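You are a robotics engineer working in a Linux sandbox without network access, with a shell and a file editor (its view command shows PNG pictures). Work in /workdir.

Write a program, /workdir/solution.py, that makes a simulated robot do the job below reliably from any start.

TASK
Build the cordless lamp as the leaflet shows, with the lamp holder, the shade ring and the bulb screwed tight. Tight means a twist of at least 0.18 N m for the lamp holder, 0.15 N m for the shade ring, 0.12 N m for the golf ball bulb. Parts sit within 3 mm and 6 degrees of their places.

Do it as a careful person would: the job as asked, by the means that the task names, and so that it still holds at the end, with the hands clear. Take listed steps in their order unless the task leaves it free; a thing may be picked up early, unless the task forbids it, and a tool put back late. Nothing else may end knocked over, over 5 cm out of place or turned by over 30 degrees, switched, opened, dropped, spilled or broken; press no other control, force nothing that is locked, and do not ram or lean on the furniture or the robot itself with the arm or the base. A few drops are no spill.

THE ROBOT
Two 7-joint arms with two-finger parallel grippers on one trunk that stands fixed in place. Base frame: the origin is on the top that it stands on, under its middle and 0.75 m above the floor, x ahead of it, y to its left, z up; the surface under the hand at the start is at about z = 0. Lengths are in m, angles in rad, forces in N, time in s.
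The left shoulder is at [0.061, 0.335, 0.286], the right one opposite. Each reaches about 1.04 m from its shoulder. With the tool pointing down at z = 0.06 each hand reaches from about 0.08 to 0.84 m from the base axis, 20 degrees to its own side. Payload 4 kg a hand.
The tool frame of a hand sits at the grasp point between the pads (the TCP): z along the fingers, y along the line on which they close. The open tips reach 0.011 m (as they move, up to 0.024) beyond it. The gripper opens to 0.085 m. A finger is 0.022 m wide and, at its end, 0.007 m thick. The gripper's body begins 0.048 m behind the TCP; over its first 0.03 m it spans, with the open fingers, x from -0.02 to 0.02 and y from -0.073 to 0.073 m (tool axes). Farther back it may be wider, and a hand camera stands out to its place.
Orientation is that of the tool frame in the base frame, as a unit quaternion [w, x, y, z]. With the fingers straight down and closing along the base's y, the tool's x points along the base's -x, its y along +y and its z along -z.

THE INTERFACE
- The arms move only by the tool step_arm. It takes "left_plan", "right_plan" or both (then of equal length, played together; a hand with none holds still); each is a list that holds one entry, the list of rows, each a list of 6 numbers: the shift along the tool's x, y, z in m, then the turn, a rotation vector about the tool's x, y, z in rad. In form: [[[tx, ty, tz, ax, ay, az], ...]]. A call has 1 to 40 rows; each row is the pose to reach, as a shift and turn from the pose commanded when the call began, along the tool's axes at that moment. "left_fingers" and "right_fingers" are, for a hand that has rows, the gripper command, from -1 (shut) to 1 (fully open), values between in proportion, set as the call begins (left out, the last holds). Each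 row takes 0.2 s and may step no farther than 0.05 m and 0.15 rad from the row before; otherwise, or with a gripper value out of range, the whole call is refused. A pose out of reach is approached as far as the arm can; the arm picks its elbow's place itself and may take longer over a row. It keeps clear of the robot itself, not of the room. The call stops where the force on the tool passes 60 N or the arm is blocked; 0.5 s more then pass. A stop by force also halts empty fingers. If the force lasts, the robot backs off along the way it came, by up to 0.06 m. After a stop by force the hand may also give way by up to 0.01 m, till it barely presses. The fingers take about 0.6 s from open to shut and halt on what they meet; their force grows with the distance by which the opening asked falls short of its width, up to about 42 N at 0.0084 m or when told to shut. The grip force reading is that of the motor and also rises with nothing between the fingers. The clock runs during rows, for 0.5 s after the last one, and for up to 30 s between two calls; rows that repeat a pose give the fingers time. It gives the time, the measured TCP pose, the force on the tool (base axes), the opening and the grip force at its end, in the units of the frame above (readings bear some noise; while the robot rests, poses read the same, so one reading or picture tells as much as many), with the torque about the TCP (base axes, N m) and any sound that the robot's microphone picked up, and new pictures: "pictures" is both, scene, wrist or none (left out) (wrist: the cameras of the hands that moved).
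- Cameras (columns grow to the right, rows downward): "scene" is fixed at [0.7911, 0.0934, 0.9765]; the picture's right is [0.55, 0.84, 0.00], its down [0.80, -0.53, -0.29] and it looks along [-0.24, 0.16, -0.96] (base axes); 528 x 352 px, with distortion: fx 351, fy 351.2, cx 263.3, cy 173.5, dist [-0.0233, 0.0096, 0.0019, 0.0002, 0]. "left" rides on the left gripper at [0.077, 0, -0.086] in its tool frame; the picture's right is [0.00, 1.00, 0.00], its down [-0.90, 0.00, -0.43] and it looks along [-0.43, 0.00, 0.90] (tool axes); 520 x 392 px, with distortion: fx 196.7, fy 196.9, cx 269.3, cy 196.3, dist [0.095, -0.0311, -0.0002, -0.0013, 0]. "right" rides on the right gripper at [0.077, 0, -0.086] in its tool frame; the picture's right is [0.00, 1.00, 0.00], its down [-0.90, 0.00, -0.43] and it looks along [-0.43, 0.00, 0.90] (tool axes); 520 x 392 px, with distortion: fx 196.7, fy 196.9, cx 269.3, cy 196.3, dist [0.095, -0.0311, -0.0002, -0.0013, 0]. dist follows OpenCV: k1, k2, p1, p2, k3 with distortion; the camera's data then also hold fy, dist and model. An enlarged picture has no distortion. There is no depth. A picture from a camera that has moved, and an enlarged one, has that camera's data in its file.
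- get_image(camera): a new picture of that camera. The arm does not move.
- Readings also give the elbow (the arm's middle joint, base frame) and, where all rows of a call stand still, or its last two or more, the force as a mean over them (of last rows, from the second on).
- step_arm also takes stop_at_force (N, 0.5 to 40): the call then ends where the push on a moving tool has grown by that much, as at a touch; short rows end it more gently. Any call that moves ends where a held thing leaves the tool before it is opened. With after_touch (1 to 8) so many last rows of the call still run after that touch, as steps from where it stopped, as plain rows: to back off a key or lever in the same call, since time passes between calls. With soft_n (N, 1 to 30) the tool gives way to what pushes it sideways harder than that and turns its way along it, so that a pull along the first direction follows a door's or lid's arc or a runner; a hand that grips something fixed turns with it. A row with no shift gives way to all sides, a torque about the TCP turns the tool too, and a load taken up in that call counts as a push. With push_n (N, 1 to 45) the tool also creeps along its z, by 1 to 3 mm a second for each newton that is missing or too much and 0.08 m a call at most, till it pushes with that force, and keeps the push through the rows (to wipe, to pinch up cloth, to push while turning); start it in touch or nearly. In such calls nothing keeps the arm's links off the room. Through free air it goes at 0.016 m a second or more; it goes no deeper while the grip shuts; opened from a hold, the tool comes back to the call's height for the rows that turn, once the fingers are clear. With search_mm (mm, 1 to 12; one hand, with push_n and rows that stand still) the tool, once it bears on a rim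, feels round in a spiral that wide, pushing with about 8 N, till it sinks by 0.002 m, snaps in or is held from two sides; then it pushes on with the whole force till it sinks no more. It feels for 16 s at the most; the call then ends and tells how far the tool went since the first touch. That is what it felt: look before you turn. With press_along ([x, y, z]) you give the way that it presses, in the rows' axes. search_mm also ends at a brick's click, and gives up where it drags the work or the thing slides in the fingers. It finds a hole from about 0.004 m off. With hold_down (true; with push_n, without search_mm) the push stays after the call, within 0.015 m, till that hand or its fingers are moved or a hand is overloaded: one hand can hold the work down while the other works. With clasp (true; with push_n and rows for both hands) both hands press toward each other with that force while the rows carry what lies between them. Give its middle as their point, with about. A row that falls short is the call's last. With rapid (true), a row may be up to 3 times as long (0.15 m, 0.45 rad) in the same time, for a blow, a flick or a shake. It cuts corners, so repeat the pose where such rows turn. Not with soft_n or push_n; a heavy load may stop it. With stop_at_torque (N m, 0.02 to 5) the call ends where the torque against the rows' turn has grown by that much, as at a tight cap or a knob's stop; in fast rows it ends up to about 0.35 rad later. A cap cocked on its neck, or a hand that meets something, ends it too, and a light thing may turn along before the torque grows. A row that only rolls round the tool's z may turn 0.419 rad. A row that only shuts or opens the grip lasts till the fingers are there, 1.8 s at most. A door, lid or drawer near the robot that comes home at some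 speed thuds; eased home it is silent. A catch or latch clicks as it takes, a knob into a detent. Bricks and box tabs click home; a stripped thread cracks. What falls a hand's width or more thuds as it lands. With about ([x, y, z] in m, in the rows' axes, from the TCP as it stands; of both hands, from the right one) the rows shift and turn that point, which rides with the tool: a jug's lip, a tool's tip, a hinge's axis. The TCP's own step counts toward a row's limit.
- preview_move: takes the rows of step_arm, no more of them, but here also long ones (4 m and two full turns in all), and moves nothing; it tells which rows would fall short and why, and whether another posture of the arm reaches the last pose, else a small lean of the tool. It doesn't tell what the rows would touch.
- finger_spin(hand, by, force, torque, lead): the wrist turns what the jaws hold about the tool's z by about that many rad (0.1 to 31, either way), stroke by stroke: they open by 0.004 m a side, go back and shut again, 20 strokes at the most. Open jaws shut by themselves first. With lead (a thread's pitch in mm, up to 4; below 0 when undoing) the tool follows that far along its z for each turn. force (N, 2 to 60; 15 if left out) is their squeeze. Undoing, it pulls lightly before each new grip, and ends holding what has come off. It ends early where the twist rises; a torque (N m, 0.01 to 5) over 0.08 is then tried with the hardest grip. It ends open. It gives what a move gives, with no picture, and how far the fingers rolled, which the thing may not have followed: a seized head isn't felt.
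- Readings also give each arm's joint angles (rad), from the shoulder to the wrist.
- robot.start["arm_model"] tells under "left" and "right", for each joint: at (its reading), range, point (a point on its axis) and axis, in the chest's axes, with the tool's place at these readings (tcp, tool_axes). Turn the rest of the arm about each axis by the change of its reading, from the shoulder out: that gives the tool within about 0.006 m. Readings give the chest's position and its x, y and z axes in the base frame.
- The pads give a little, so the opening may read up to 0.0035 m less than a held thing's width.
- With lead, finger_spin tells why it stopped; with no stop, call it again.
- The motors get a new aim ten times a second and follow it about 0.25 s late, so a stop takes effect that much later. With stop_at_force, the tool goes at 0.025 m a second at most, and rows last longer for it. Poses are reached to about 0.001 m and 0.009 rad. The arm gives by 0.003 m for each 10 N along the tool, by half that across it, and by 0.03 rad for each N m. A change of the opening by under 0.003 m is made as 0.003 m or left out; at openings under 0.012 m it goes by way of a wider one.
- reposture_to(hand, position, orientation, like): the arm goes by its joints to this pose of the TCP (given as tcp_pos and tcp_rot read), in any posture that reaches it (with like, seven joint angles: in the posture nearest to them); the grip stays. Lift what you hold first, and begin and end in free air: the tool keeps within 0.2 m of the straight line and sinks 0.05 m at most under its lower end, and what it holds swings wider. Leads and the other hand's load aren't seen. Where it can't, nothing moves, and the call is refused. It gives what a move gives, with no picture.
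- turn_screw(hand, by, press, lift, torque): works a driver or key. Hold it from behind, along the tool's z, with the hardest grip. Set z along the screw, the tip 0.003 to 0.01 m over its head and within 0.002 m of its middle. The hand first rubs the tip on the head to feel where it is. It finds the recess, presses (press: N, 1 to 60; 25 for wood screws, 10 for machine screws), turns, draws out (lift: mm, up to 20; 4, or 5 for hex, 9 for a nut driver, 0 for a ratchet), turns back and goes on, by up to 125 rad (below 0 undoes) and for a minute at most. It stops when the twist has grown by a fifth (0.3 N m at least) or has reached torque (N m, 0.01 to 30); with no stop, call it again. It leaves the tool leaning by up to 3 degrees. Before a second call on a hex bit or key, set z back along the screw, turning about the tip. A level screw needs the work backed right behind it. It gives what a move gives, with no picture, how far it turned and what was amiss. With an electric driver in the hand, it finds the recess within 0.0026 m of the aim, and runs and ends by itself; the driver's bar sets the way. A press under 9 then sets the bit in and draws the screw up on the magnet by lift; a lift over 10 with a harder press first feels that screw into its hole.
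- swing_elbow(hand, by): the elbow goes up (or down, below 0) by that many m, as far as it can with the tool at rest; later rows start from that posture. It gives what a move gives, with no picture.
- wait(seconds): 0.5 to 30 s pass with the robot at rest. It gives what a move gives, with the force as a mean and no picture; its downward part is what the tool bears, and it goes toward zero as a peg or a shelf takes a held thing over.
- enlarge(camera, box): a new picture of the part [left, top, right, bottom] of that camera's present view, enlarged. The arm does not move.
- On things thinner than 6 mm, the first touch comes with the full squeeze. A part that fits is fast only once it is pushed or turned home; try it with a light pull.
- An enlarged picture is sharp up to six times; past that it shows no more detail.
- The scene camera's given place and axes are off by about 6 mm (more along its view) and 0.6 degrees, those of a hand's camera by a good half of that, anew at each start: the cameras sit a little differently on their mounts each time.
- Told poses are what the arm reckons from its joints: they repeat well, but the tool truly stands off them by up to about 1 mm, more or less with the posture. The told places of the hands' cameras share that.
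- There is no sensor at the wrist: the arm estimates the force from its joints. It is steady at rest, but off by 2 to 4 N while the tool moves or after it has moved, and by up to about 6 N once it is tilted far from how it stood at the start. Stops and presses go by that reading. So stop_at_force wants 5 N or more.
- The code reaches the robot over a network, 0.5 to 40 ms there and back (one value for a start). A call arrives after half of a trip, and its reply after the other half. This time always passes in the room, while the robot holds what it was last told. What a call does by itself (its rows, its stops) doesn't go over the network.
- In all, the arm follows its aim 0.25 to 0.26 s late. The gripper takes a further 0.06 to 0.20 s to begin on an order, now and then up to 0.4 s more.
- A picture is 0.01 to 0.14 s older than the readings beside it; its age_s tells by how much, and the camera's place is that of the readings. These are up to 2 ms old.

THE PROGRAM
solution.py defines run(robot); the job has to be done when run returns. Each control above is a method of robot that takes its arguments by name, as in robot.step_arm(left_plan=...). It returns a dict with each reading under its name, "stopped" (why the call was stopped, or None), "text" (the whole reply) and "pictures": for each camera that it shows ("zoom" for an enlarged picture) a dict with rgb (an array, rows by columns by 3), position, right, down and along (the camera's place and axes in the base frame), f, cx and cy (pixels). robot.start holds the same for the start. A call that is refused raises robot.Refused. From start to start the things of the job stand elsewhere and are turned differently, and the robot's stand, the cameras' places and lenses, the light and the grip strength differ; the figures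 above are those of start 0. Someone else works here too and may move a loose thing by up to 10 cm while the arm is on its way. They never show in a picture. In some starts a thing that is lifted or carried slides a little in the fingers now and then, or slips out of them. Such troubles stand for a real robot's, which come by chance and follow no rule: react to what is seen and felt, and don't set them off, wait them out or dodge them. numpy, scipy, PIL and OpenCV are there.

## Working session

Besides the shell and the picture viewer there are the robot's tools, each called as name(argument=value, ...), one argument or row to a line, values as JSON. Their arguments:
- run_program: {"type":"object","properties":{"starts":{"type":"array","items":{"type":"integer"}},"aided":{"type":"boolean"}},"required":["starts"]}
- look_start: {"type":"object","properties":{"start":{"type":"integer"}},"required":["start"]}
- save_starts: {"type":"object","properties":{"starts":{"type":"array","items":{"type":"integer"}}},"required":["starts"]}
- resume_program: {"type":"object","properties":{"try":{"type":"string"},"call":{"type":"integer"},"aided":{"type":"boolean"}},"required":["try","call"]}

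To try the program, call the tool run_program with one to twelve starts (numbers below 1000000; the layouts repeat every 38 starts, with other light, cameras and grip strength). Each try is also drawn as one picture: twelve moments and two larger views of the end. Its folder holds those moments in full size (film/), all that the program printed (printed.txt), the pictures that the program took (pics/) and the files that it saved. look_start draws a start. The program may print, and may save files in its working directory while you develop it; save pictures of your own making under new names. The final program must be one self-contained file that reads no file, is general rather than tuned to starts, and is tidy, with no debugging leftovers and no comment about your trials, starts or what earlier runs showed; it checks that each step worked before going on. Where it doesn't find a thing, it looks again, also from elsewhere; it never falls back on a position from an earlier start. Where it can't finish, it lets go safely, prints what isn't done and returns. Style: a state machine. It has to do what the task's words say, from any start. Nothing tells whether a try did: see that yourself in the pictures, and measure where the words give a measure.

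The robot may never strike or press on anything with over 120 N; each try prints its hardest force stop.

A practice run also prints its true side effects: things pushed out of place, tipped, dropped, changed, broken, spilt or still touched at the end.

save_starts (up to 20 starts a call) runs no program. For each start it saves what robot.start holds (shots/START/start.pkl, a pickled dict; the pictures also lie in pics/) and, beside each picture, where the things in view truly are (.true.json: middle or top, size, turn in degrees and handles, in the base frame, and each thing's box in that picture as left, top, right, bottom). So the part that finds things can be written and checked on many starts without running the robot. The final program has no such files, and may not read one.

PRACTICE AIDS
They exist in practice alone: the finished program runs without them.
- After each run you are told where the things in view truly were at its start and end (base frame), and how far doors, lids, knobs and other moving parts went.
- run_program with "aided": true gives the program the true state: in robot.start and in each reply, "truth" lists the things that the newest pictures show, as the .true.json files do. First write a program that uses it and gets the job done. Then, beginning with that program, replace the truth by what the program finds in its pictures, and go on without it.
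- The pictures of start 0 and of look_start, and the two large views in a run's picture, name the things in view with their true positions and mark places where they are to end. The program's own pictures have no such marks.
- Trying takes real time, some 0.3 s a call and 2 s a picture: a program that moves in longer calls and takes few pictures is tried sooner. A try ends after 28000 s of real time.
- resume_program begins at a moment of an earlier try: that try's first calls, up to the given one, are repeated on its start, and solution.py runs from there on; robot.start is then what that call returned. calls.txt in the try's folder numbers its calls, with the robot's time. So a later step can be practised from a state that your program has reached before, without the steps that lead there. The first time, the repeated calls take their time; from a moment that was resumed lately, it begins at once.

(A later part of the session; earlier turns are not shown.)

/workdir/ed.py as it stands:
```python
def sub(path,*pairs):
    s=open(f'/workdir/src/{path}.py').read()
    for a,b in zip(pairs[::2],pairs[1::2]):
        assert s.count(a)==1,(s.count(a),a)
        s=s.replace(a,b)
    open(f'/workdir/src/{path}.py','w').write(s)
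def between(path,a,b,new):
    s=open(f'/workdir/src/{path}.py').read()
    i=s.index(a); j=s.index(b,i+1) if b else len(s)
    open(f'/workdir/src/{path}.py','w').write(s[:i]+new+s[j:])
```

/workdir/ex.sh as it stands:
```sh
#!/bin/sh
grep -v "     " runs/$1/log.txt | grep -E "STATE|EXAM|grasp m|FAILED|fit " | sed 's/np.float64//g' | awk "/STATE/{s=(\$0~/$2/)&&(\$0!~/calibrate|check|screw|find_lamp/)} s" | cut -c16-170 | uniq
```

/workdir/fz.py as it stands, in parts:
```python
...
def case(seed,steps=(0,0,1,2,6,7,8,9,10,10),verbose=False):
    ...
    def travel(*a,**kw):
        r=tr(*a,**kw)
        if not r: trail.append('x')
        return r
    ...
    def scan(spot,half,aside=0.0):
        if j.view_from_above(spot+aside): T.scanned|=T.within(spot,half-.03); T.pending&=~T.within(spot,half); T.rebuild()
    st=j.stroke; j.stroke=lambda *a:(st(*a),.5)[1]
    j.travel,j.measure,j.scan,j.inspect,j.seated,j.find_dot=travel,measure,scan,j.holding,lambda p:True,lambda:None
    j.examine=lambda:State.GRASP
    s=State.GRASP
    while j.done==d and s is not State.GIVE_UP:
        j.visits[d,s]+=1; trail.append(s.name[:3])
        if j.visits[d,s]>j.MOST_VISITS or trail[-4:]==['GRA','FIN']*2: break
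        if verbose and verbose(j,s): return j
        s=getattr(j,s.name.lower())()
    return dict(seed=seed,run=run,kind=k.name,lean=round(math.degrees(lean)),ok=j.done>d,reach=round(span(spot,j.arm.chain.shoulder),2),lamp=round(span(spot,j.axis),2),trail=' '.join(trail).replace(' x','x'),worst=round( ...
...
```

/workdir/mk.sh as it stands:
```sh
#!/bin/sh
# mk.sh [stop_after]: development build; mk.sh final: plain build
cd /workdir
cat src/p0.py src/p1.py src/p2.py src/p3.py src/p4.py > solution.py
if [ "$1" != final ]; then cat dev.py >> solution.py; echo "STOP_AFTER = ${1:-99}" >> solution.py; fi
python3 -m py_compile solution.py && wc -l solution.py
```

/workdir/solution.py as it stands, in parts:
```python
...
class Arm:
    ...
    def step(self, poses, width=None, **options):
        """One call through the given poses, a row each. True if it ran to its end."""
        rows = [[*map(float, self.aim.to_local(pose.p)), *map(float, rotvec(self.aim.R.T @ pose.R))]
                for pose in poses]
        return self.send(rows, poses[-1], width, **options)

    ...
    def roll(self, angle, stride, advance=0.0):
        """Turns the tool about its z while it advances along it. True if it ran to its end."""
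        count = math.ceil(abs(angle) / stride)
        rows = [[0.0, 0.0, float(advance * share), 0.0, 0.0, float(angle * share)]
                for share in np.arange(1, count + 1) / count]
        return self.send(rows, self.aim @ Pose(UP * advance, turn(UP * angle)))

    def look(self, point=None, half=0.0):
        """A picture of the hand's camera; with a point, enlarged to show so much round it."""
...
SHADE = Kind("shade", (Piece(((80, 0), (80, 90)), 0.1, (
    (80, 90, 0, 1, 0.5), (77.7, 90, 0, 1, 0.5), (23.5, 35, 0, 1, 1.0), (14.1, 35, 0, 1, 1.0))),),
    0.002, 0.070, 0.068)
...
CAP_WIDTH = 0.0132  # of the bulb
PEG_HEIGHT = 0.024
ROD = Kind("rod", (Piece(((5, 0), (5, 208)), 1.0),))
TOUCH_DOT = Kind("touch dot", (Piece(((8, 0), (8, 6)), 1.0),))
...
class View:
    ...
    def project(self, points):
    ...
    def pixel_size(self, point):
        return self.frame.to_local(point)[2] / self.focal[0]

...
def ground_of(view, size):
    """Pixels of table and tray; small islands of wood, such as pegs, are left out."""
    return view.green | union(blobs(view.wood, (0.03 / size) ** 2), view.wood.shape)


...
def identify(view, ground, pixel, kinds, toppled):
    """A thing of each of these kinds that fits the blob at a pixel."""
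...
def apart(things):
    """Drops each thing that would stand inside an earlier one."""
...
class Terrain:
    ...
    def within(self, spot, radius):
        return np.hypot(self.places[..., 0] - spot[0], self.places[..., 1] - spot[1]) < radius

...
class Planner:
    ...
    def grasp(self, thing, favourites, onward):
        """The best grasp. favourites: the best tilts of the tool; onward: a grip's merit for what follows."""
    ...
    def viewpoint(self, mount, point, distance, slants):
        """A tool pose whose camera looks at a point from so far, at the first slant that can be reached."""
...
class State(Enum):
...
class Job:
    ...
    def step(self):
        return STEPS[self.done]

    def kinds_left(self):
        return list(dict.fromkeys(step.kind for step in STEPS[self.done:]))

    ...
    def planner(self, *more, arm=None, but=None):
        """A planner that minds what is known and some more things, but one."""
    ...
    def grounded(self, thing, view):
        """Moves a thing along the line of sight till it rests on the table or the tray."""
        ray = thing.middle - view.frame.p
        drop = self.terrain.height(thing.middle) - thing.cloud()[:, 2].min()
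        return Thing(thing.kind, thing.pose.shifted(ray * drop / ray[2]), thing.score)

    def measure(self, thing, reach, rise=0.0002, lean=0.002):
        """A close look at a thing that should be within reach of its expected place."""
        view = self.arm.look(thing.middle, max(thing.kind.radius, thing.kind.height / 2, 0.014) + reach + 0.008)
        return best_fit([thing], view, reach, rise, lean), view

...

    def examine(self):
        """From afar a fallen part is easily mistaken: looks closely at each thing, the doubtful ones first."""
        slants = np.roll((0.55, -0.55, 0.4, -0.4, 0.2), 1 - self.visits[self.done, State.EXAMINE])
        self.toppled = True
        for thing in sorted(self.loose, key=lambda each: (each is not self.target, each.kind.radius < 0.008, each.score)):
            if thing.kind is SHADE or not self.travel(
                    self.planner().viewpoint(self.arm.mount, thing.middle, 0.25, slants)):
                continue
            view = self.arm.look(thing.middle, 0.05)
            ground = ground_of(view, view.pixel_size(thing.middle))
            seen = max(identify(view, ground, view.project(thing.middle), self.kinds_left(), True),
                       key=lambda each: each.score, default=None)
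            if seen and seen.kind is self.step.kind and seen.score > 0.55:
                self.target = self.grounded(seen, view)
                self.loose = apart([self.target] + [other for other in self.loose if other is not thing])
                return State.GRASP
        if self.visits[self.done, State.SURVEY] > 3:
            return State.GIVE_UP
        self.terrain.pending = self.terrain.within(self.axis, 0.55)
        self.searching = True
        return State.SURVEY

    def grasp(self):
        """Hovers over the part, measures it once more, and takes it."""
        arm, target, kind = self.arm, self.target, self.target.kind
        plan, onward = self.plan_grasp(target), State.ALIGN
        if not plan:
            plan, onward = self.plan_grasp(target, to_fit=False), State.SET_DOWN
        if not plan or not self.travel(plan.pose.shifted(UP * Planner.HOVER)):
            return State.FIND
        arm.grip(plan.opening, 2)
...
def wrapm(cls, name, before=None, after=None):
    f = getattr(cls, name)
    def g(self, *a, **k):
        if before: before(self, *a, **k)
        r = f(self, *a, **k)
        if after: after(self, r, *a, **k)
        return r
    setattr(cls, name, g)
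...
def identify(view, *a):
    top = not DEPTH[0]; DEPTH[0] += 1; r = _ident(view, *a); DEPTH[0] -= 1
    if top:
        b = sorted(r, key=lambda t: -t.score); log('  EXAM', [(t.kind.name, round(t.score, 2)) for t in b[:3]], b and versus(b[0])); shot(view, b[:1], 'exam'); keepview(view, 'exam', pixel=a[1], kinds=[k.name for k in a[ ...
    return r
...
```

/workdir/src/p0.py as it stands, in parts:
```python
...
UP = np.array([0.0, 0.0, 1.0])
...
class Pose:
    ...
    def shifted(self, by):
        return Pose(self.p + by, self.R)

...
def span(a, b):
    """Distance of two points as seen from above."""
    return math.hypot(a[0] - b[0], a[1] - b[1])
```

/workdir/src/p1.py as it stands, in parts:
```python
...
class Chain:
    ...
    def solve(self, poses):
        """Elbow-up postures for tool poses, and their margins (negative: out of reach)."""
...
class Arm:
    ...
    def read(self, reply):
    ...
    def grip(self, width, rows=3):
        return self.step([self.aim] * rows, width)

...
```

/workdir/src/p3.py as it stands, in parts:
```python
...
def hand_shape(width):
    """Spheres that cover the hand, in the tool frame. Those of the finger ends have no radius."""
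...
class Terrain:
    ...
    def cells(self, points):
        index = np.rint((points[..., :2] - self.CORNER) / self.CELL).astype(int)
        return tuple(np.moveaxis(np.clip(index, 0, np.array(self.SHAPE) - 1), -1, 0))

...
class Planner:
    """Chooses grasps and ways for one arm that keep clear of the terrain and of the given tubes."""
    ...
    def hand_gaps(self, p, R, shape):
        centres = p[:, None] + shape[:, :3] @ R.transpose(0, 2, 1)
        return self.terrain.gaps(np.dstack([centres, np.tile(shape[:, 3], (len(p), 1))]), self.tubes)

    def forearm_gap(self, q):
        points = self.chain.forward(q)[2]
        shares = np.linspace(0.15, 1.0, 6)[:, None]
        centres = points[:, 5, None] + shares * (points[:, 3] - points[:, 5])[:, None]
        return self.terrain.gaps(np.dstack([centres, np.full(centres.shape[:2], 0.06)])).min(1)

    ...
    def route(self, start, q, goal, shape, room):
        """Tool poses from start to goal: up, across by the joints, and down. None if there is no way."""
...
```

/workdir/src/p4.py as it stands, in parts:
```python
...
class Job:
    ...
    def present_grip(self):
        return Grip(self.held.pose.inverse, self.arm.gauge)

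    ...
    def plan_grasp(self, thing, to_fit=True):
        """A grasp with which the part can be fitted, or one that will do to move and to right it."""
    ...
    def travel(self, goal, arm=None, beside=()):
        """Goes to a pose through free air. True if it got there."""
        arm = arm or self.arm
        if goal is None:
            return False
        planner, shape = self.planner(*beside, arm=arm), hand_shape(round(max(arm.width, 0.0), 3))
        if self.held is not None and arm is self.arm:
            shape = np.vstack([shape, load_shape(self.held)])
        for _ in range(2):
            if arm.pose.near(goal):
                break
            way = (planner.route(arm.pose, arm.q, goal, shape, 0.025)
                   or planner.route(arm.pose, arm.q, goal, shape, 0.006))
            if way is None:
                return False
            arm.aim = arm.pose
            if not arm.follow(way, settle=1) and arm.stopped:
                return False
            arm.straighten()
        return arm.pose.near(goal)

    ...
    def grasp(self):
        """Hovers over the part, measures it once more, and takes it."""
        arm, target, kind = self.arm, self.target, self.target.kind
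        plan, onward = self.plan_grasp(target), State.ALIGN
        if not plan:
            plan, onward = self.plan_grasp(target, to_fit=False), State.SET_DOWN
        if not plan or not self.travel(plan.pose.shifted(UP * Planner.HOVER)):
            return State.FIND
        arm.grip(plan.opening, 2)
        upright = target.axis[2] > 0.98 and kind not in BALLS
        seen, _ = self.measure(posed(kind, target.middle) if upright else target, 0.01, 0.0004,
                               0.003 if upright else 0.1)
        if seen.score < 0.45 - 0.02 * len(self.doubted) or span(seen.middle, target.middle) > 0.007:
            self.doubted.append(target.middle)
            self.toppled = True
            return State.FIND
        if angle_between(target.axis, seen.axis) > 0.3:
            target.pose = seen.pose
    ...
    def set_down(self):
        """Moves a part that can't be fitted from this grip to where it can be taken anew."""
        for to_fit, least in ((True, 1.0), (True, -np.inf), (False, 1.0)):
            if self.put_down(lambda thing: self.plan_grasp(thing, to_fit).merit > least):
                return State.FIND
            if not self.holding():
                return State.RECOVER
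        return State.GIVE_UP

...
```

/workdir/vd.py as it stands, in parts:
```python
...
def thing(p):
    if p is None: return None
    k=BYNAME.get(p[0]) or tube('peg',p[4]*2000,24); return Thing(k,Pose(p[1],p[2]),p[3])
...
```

```bash
cd /workdir && ./ex.sh 033_start94 'collar|sleeve|holder|ring|spacer 4' | grep -v "rod tip\|s top" | cut -c1-130
```

```text
c0] STATE park foot collar 0
c25] STATE survey foot collar 0
c45] STATE find foot collar 0
c45] STATE examine foot collar 0
c48]   EXAM [('spacer', (0.1)), ('neck sleeve', (0.1)), ('shade ring', (0.07))] at [ 809.6 -248.4   15.6] err [484.6 174.6   4.6] 
c51]   EXAM [('foot collar', 0.82), ('neck sleeve', (0.51)), ('small ball', 0.39)] at [ 630.9 -469.3   20.8] err [-0.1  0.7  0.8] 
c51] STATE grasp foot collar 0
c51]   grasp merit 4.20 head 89 tilt -40 open 56 p [ 631.1 -453.9   30.1]
c55]   fit foot collar 0.75 moved [-0.5 -0.2  0.3] at [ 630.3 -470.    20.3] err [-0.7  0.   0.3] tilt 90.2/90
c61]   fit foot collar 0.87 moved [-0.1 -1.  -0.7] at [ 630.1 -470.4   54.4] err [ 0.1 -0.4 -0.6] tilt 90.1/90
c61] STATE align foot collar 0
c66]   fit foot collar 0.88 moved [-0.   0.1 -0.6] at [ 493.7 -358.9  252. ] err [-0.3  0.1 -0. ] tilt 0.4/0
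c67] STATE lower foot collar 0
c160] STATE find spacer 4
c164] STATE grasp spacer 4
c164]   grasp merit 2.08 head 74 tilt -0 open 40 p [ 327.6 -636.2   30.7]
c167]   fit spacer 0.84 moved [-0.1  0.2 -0. ] at [ 327.4 -636.    11. ] err [ 0.4 -0.  -0. ] tilt 0.0/0
c173]   fit spacer 0.82 moved [-0.4 -0.4 -0.5] at [ 326.9 -635.8   45.7] err [-0.1  0.2 -0.3] tilt 0.3/0
c173] STATE set_down spacer 4
c173]   grasp merit 4.01 head -120 tilt 50 open 40 p [ 555.6 -460.2   25.7]
c178] STATE find spacer 4
c182] STATE grasp spacer 4
c182]   grasp merit 4.25 head 58 tilt 50 open 40 p [ 544.8 -481.2   25.7]
c185]   fit spacer 0.89 moved [-0.3 -0.2 -0.1] at [ 550.5 -471.9    5.9] err [ 0.5  0.1 -0.1] tilt 0.0/0
c191]   fit spacer 0.89 moved [-0.4  0.5 -1.2] at [ 550.1 -471.4   40.7] err [ 0.1 -0.4 -0.3] tilt 0.6/0
c191] STATE align spacer 4
c195]   fit spacer 0.86 moved [ 0.   0.1 -0.6] at [ 493.4 -358.7  248.5] err [-0.6 -0.7 -1.5] tilt 0.3/1
c196] STATE lower spacer 4
c234] STATE find neck sleeve 6
c234] STATE examine neck sleeve 6
c236]   EXAM [('neck sleeve', (0.1)), ('shade ring', (0.07))] at [ 803.1 -257.5   15.7] err [470.1 358.5   0.7] tilt 0.9/90
c238]   EXAM [('neck sleeve', 0.72)] at [ 333.1 -615.2   13.5] err [ 0.1  0.8 -1.5] tilt 90.2/90
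c238] STATE grasp neck sleeve 6
c238]   grasp merit 2.73 head -33 tilt -15 open 35 p [ 339.2 -619.4   32.8]
c241]   fit neck sleeve 0.76 moved [-0.3 -0.   0. ] at [ 333.2 -615.7   14.6] err [ 0.2  0.3 -0.4] tilt 90.1/90
c247]   fit neck sleeve 0.85 moved [-0.2  0.6 -0.3] at [ 333.4 -615.3   49.5] err [ 0.4  0.7 -0.5] tilt 90.2/90
c247] STATE align neck sleeve 6
c252]   fit neck sleeve 0.87 moved [ 0.1  0.3 -0.4] at [ 493.4 -358.2  254.7] err [-0.6 -0.2 -0.3] tilt 0.2/0
c253] STATE lower neck sleeve 6
c261] STATE find lamp holder 7
c261] STATE examine lamp holder 7
c263]   EXAM [('shade ring', (0.07))] at [ 809.3 -248.8    7.4] err [ 59.3  61.2 -17.6] tilt 1.8/90
c265]   EXAM [('bulb', 0.68)] at [ 847.6 -247.5   20.4] err [ 8.6  7.5 -1.6] tilt 61.1/90
c267]   EXAM [('shade ring', 1.03)] at [ 750.2 -310.1   24.5] err [ 0.2 -0.1 -0.5] tilt 89.8/90
c269]   EXAM [] []
c271]   EXAM [] []
c273]   EXAM [] []
c276]   EXAM [] []
c278]   EXAM [] []
c280]   EXAM [] []
c282]   EXAM [] []
c282] STATE survey lamp holder 7
c303] STATE find lamp holder 7
c307] STATE examine lamp holder 7
c309]   EXAM [('lamp holder', 0.66)] at [ 570.2 -560.4   18.2] err [0.2 0.6 0.2] tilt 90.9/90
c309] STATE grasp lamp holder 7
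c309]   grasp merit 2.60 head 20 tilt 41 open 51 p [ 562.5 -563.4   28.3]
c312]   fit lamp holder 0.72 moved [ 0.1 -0.6 -0. ] at [ 570.2 -561.2   17.8] err [ 0.2 -0.2 -0.2] tilt 90.7/90
c318]   fit lamp holder 0.63 moved [-0.2  0.5 -0.8] at [ 570.1 -561.    53. ] err [ 0.1 -0.  -0. ] tilt 91.0/90
c318] STATE align lamp holder 7
c322]   fit lamp holder 0.65 moved [ 0.7  1.7 -0.2] at [ 494.6 -356.   270.9] err [ 1.6  2.  -0.1] tilt 0.4/1
c323] STATE lower lamp holder 7
c434] STATE find shade ring 9
c438] STATE examine shade ring 9
c440]   EXAM [('shade ring', 1.08)] at [ 750.4 -309.9   22.8] err [ 0.4  0.1 -2.2] tilt 89.9/90
c440] STATE grasp shade ring 9
c440]   grasp merit 2.51 head -120 tilt -40 open 56 p [ 741.4 -324.5   35.4]
c443]   fit shade ring 0.81 moved [ 0.6 -0.1  0.1] at [ 750.7 -309.7   25.3] err [0.7 0.3 0.3] tilt 89.8/90
c449]   fit shade ring 0.77 moved [ 0.1  0.4 -0.4] at [ 750.4 -309.8   59.9] err [ 0.4  0.2 -0.1] tilt 89.6/90
c449] STATE set_down shade ring 9
c449]   grasp merit 4.50 head 75 tilt 0 open 56 p [ 630.  -270.    31.3]
c449]   TRAVEL FAILED [ 633.  -279.8   49.5]
c449]   grasp merit 4.73 head 45 tilt 0 open 56 p [ 670.  -310.    31.3]
c455] STATE find shade ring 9
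c459] STATE grasp shade ring 9
c459]   grasp merit 4.72 head -15 tilt 1 open 56 p [ 670.5 -311.6   31.8]
c462]   fit shade ring 0.81 moved [-1.   0.4 -0.2] at [ 669.9 -311.3   12.8] err [-0.1  0.7 -0.2] tilt 0.0/0
c468]   fit shade ring 0.84 moved [-0.5  1.1 -0.9] at [ 670.  -310.3   46.7] err [ 0.   0.7 -0.3] tilt 0.4/0
c468] STATE align shade ring 9
c472]   fit shade ring 0.75 moved [-0.6  0.4 -1. ] at [ 494.9 -357.6  295. ] err [-0.1  0.4 -0. ] tilt 0.2/0
c473] STATE lower shade ring 9
```

```bash
cd /workdir && ./mk.sh 1 && cat >> solution.py <<'E'
wrapm(Job, 'scan', before=lambda job, *a: setattr(job, 'toppled', job.toppled or job.done in (0, 6, 7, 9)))
E
```

```text
1946 solution.py
```

resume_program(
  try="030_start5",
  call=209,
  aided=true,
)

```text
start 5: the program ran to its end; ended at 980 s after 106 calls; force stops 0; side effects: twin neck on the floor; picture: runs/034_start5/film.png
truly, at the start (base frame, m): lamp base middle [0.393, 0.227, 0.114], turned -162.0 degrees; foot collar middle [0.609, 0.246, 0.014], turned 137.0 degrees; large crystal ball middle [0.534, 0.056, 0.031], turned 137.0 degrees; spacer middle [0.723, 0.14, 0.011], turned 137.0 degrees; medium crystal ball middle [0.674, 0.102, 0.027], turned -95.0 degrees; spacer middle [0.476, 0.11, 0.011], turned 137.0 degrees; small crystal ball middle [0.585, 0.163, 0.022], turned 4.0 degrees; neck sleeve middle [0.8, 0.129, 0.012], turned 171.0 degrees; drum shade middle [0.239, 0.444, 0.05], turned 38.0 degrees; lamp holder middle [0.403, 0.472, 0.034], turned 136.0 degrees; shade ring middle [0.34, 0.541, 0.013], turned -157.0 degrees; golf ball bulb middle [0.288, 0.583, 0.032], turned 136.0 degrees; cordless lamp leaflet middle [0.221, 0.084, 0.133], turned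 135.0 degrees; lamp shade tray middle [0.276, 0.455, 0.012], turned 136.0 degrees; lamp stem tray middle [0.596, 0.121, 0.008], turned 137.0 degrees
truly, at the end (base frame, m): lamp base middle [0.393, 0.227, 0.114], turned -162.0 degrees; foot collar middle [0.394, 0.226, 0.029], turned 27.0 degrees; large crystal ball middle [0.534, 0.056, 0.031], turned 137.0 degrees; spacer middle [0.723, 0.14, 0.011], turned 135.0 degrees; medium crystal ball middle [0.674, 0.102, 0.027], turned -95.0 degrees; spacer middle [0.443, -0.039, 0.006], turned -7.0 degrees; small crystal ball middle [0.585, 0.163, 0.022], turned 4.0 degrees; neck sleeve middle [0.7, 0.006, -0.738], turned -125.0 degrees; drum shade middle [0.239, 0.444, 0.05], turned 38.0 degrees; lamp holder middle [0.51, 0.409, 0.018], turned -120.0 degrees; shade ring middle [0.35, 0.531, 0.025], turned 60.0 degrees; golf ball bulb middle [0.288, 0.583, 0.032], turned 136.0 degrees; lamp shade tray middle [0.276, 0.455, 0.012], turned 136.0 degrees; cordless lamp leaflet middle [0.221, 0.084, 0.133], turned 135.0 degrees; teal shorts middle [-0.027, 0.535, 0.036], its own corners (two of the hem, then the upper outer ends) [[-0.023, 0.472, 0.006], [0.043, 0.562, 0.006], [0.071, 0.557, 0.03], [0.005, 0.439, 0.01]], the middle of its top edge [0.041, 0.588, 0.05], 19% lying open
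done 1 sim 980.0 real 1695 again {'0:FIND': 3, '0:EXAMINE': 2, '0:GRASP': 2, '0:SET_DOWN': 1}
```

```bash
cd /workdir && export OMP_NUM_THREADS=1 && grep "fit foot collar" runs/034_start5/log.txt | cut -c22-150 | tail -3; python3 - <<'E'
from ed import *
between('p4','    def examine(self):','    def grasp(self):','''    def examine(self):
        """From afar a fallen part is easily mistaken: looks closely at each thing, the doubtful ones first."""
        slants = np.roll((0.55, -0.55, 0.4, -0.4, 0.2), 1 - self.visits[self.done, State.EXAMINE])
        suspects = [thing for thing in self.loose if thing.kind is not SHADE]
        suspects.sort(key=lambda thing: (thing is not self.target, thing.kind.radius < PEG_RADIUS, thing.score))
        self.toppled = True
        for suspect in suspects:
            seen = self.close_look(suspect.middle, slants)
            if seen and seen.kind is self.step.kind and seen.score > 0.55:
                self.target = seen
                self.loose = apart([seen] + [thing for thing in self.loose if thing is not suspect])
                return State.GRASP
        if self.visits[self.done, State.SURVEY] > 3:
            return State.GIVE_UP
        self.terrain.pending = self.terrain.within(self.axis, 0.55)
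        self.searching = True
        return State.SURVEY

''')
sub('p4','''    def measure(self, thing, reach''','''    def close_look(self, spot, slants):
        """The part that a look from near by shows at a spot, however it lies, or None."""
        if not self.travel(self.planner().viewpoint(self.arm.mount, spot, 0.25, slants)):
            return None
        view = self.arm.look(spot, 0.05)
        things = identify(view, ground_of(view, view.pixel_size(spot)), view.project(spot), self.kinds_left(), True)
        return self.grounded(max(things, key=lambda thing: thing.score), view) if things else None

    def measure(self, thing, reach''')
sub('p2','PEG_HEIGHT = 0.024\n','PEG_RADIUS = 0.008  # at the most\nPEG_HEIGHT = 0.024\n')
E
./mk.sh final; awk 'length>120' solution.py; python3 -m pyflakes solution.py 2>&1 | head -5
rm -f fz.log; timeout 560 python3 fz.py 1000 330
```

```text
 fit foot collar 0.76 moved [ 0.3 -0.   0.1] at [552.1 329.5  55.2] err [-0.9 -0.5  0.2] tilt 90.1/90
 fit foot collar 0.89 moved [-0. -0. -0.] at [392.6 227.6 251.5] err [-0.4  0.6 -0.5] tilt 0.2/0
  fit foot collar 0.44 moved [ 0.6 -2.   0. ] at [393.6 225.5  29. ] err [-0.4 -0.5  0. ] tilt 0.0/0
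1842 solution.py
python3.13: No module named pyflakes
```

```bash
cd /workdir && pkill -f fz.py; wc -l fz.log; grep False fz.log | cut -c1-140; grep -c x fz.log
```

```text
181 fz.log
29 1025 026_start42 bulb 90 False 0.87 0.43 GRA FIN GRA FIN 0.51
42 1030 023_start20 large ball 76 False 0.58 0.37 GRAx FIN GRAx FIN GRAx FIN GRAx FIN GRAx FIN GRAx FIN GRAx FIN GRAx FIN GRAx FIN GRA 0.5
42 1026 023_start30 foot collar 180 False 0.58 0.15 GRA FIN EXA GRA FIN EXA GRA FIN EXA GRA FIN EXA GRA FIN EXA GRA FIN EXA GRA FIN EXA GRA 
60 1043 026_start108 foot collar 90 False 0.6 0.16 GRA SET FIN EXA GRAx FIN EXA GRAx FIN EXA GRAx FIN EXA GRAx FIN EXA GRAx FIN EXA GRAx FIN
93 1050 023_start20 neck sleeve 90 False 0.75 0.4 GRA FIN EXA GRA FIN EXA GRA FIN EXA GRA FIN EXA GRA FIN EXA GRA FIN EXA GRA FIN EXA GRA FI
464 1160 023_start20 foot collar 180 False 0.65 0.29 GRA FIN EXA GRA FIN EXA GRA FIN EXA GRA FIN EXA GRA FIN EXA GRA FIN EXA GRA FIN EXA GRA
2
```

```bash
cd /workdir && export OMP_NUM_THREADS=1 && cat > t57.py <<'E'
from fz import *
for seed,n in eval(sys.argv[1]):
    j=case(seed,verbose=lambda j,s:j.visits[j.done,State.GRASP]>=n); t=j.target; T=j.terrain; a=j.arm
    g=j.plan_grasp(t) or j.plan_grasp(t,False)
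    print(seed,t.kind.name,t.middle,t.axis,'merit',g.merit,'layers',[round(float(d[T.cells(t.middle)]),3) for _,d in T.layers],[(o.kind.name,round(span(o.middle,t.middle),3)) for o in j.loose if o is not t and span(o.middle,t.middle)<.07])
    if g:
        P=j.planner(); shape=hand_shape(round(a.width,3)); rises=(0.0,0.03,0.07,0.12,0.18,0.25,0.33)
        for name,pose in (('start',a.pose),('goal',g.pose.shifted(UP*.055))):
            tops=[pose.shifted(UP*r) for r in rises]; p=np.array([x.p for x in tops]); R=np.array([x.R for x in tops]); q,m=a.chain.solve(tops)
            print('  ',name,pose.p,pose.R[:,2],'gaps',(P.hand_gaps(p,R,shape).min(1)*1000).round(),'margin',m,'fore',(P.forearm_gap(q)*1000).round(),q[0])
        print('   q',a.q)
E
python3 t57.py "[(1030,1),(1043,2),(1025,1),(1050,1),(1026,1),(1160,1)]"; awk '{print $2}' fz.log | sort -n | awk 'NR>1&&$1!=p+1{print "missing",p+1}{p=$1}'
```

```text
1030 large ball [ 0.47 -0.07  0.03] [ 0.15 -0.96  0.24] merit 2.921830858134252 layers [0.049, 0.119, 0.09, 0.09, 0.43] []
   start [0.5  0.07 0.38] [ 0.12 -0.07 -0.99] gaps [40. 40. 40. 40. 40. 40. 40.] margin [ 0.57  0.47  0.33  0.11 -1.   -1.   -1.  ] fore [40. 40. 40. 40. 40. 40. 40.] [ 0.54  0.38 -0.    1.15 -0.    1.47  0.02]
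   goal [ 0.48 -0.07  0.09] [-0.26  0.22 -0.94] gaps [ 2.  2.  2.  2.  9. 40. 40.] margin [ 0.4   0.33  0.23  0.08 -1.   -1.   -1.  ] fore [40. 40. 40. 40. 40. 40. 40.] [ 0.75  1.12 -0.    0.72 -0.02  1.65  0.77]
   q [ 0.56  0.38  0.04  1.15 -0.02  1.47  0.03]
1043 foot collar [0.59 0.33 0.02] [1. 0. 0.] merit 1.7681631112957605 layers [0.15, 0.12, 0.101, 0.101, 0.391] []
   start [0.53 0.33 0.38] [ 0.14 -0.   -0.99] gaps [40. 40. 40. 40. 40. 40. 40.] margin [ 0.62  0.52  0.39  0.2  -0.1  -1.   -1.  ] fore [40. 40. 40. 40. 40. 40. 40.] [-0.01  0.26 -0.    1.32 -0.    1.42  0.02]
   goal [0.6  0.33 0.09] [-0.47  0.23 -0.85] gaps [ 3.  3.  3. 26. 40. 40. 40.] margin [ 0.24  0.18  0.09 -0.05 -0.35 -1.   -1.  ] fore [40. 40. 40. 40. 40. 40. 40.] [ 0.11  1.19  0.02  0.66  0.17  1.81 -0.17]
   q [-0.06  0.26 -0.07  1.32  0.02  1.42  0.  ]
1025 bulb [ 0.92 -0.36  0.02] [0.78 0.62 0.  ] merit -inf layers [0.088, 0.119, 0.02, 0.02, 0.34] []
1050 neck sleeve [0.79 0.16 0.01] [-0.46  0.89  0.  ] merit -inf layers [0.028, 0.119, 0.024, 0.024, 0.346] [('peg', 0.069)]
1026 foot collar [0.64 0.24 0.01] [-0. -0. -1.] merit -inf layers [0.179, 0.204, 0.022, -0.03, 0.421] []
1160 foot collar [0.7  0.22 0.01] [-0.  0. -1.] merit -inf layers [0.161, 0.203, 0.03, -0.037, 0.403] [('peg', 0.054), ('peg', 0.033)]
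missing 1048
```

```bash
cd /workdir && export OMP_NUM_THREADS=1 && python3 - <<'E'
from ed import *
sub('p4','''            way = (planner.route(arm.pose, arm.q, goal, shape, 0.025)
                   or planner.route(arm.pose, arm.q, goal, shape, 0.006))
''','''            ways = (planner.route(arm.pose, arm.q, goal, shape, room) for room in (0.025, 0.006, 0.002))
            way = next(filter(None, ways), None)
''')
s=open('fz.py').read()
s=s.replace("trail[-4:]==['GRA','FIN']*2","trail[-4:]==['GRA','FIN']*2 or trail[-5:]==['GRA','FIN','EXA','GRA','FIN']")
open('fz.py','w').write(s)
E
timeout 100 python3 fz.py l "[1030,1043]"; timeout 200 python3 - <<'E'
from fz import *
t0=time.time()
print(case(1048,verbose=lambda j,s:print(round(time.time()-t0),s.name,j.step.kind.name,j.target.middle,j.target.axis,j.held and (round(math.degrees(j.present_grip().tilt)),j.arm.gauge),flush=True)))
E
```

```text
1030 023_start20 large ball 76 0.58 0.37 GRAx FIN GRAx FIN GRAx FIN GRAx FIN GRAx FIN GRAx FIN GRAx F 0.5
1 of 2 with failed travel 1 [1030]
0 GRASP shade ring [ 0.83 -0.36  0.03] [ 0.3  -0.95  0.  ] None
2 SET_DOWN shade ring [ 0.83 -0.36  0.03] [ 0.3  -0.95  0.  ] (-90, 0.04)
75 FIND shade ring [ 0.83 -0.36  0.03] [ 0.3  -0.95  0.  ] None
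76 EXAMINE shade ring [ 0.63 -0.31  0.03] [1. 0. 0.] None
76 GRASP shade ring [ 0.63 -0.31  0.03] [1. 0. 0.] None
77 SET_DOWN shade ring [ 0.63 -0.31  0.03] [1. 0. 0.] (75, 0.04)
142 FIND shade ring [ 0.63 -0.31  0.03] [1. 0. 0.] None
142 EXAMINE shade ring [ 0.63 -0.31  0.03] [1. 0. 0.] None
142 GRASP shade ring [ 0.63 -0.31  0.03] [1. 0. 0.] None
144 SET_DOWN shade ring [ 0.63 -0.31  0.03] [1. 0. 0.] (75, 0.04)
```

```bash
cd /workdir && export OMP_NUM_THREADS=1 && python3 - <<'E'
from ed import *
sub('p4','(False, 1.0)):','(False, 1.5)):','''        if not plan or not self.travel(plan.pose.shifted(UP * Planner.HOVER)):
            return State.FIND
        arm.grip(plan.opening, 2)
''','''        if not (plan and arm.grip(plan.opening, 3) and self.travel(plan.pose.shifted(UP * Planner.HOVER))):
            return State.FIND
''')
E
timeout 400 python3 fz.py l "[1030,1043,1048,42,56,184]"; ./mk.sh final; mkdir -p old/src_035 && cp src/* old/src_035/
```

```text
1030 023_start20 large ball 76 0.58 0.37 GRA ALIx ALIx ALIx ALIx ALIx ALIx ALIx ALIx ALIx ALI 0.32
5 of 6 with failed travel 1 [1030]
1841 solution.py
```

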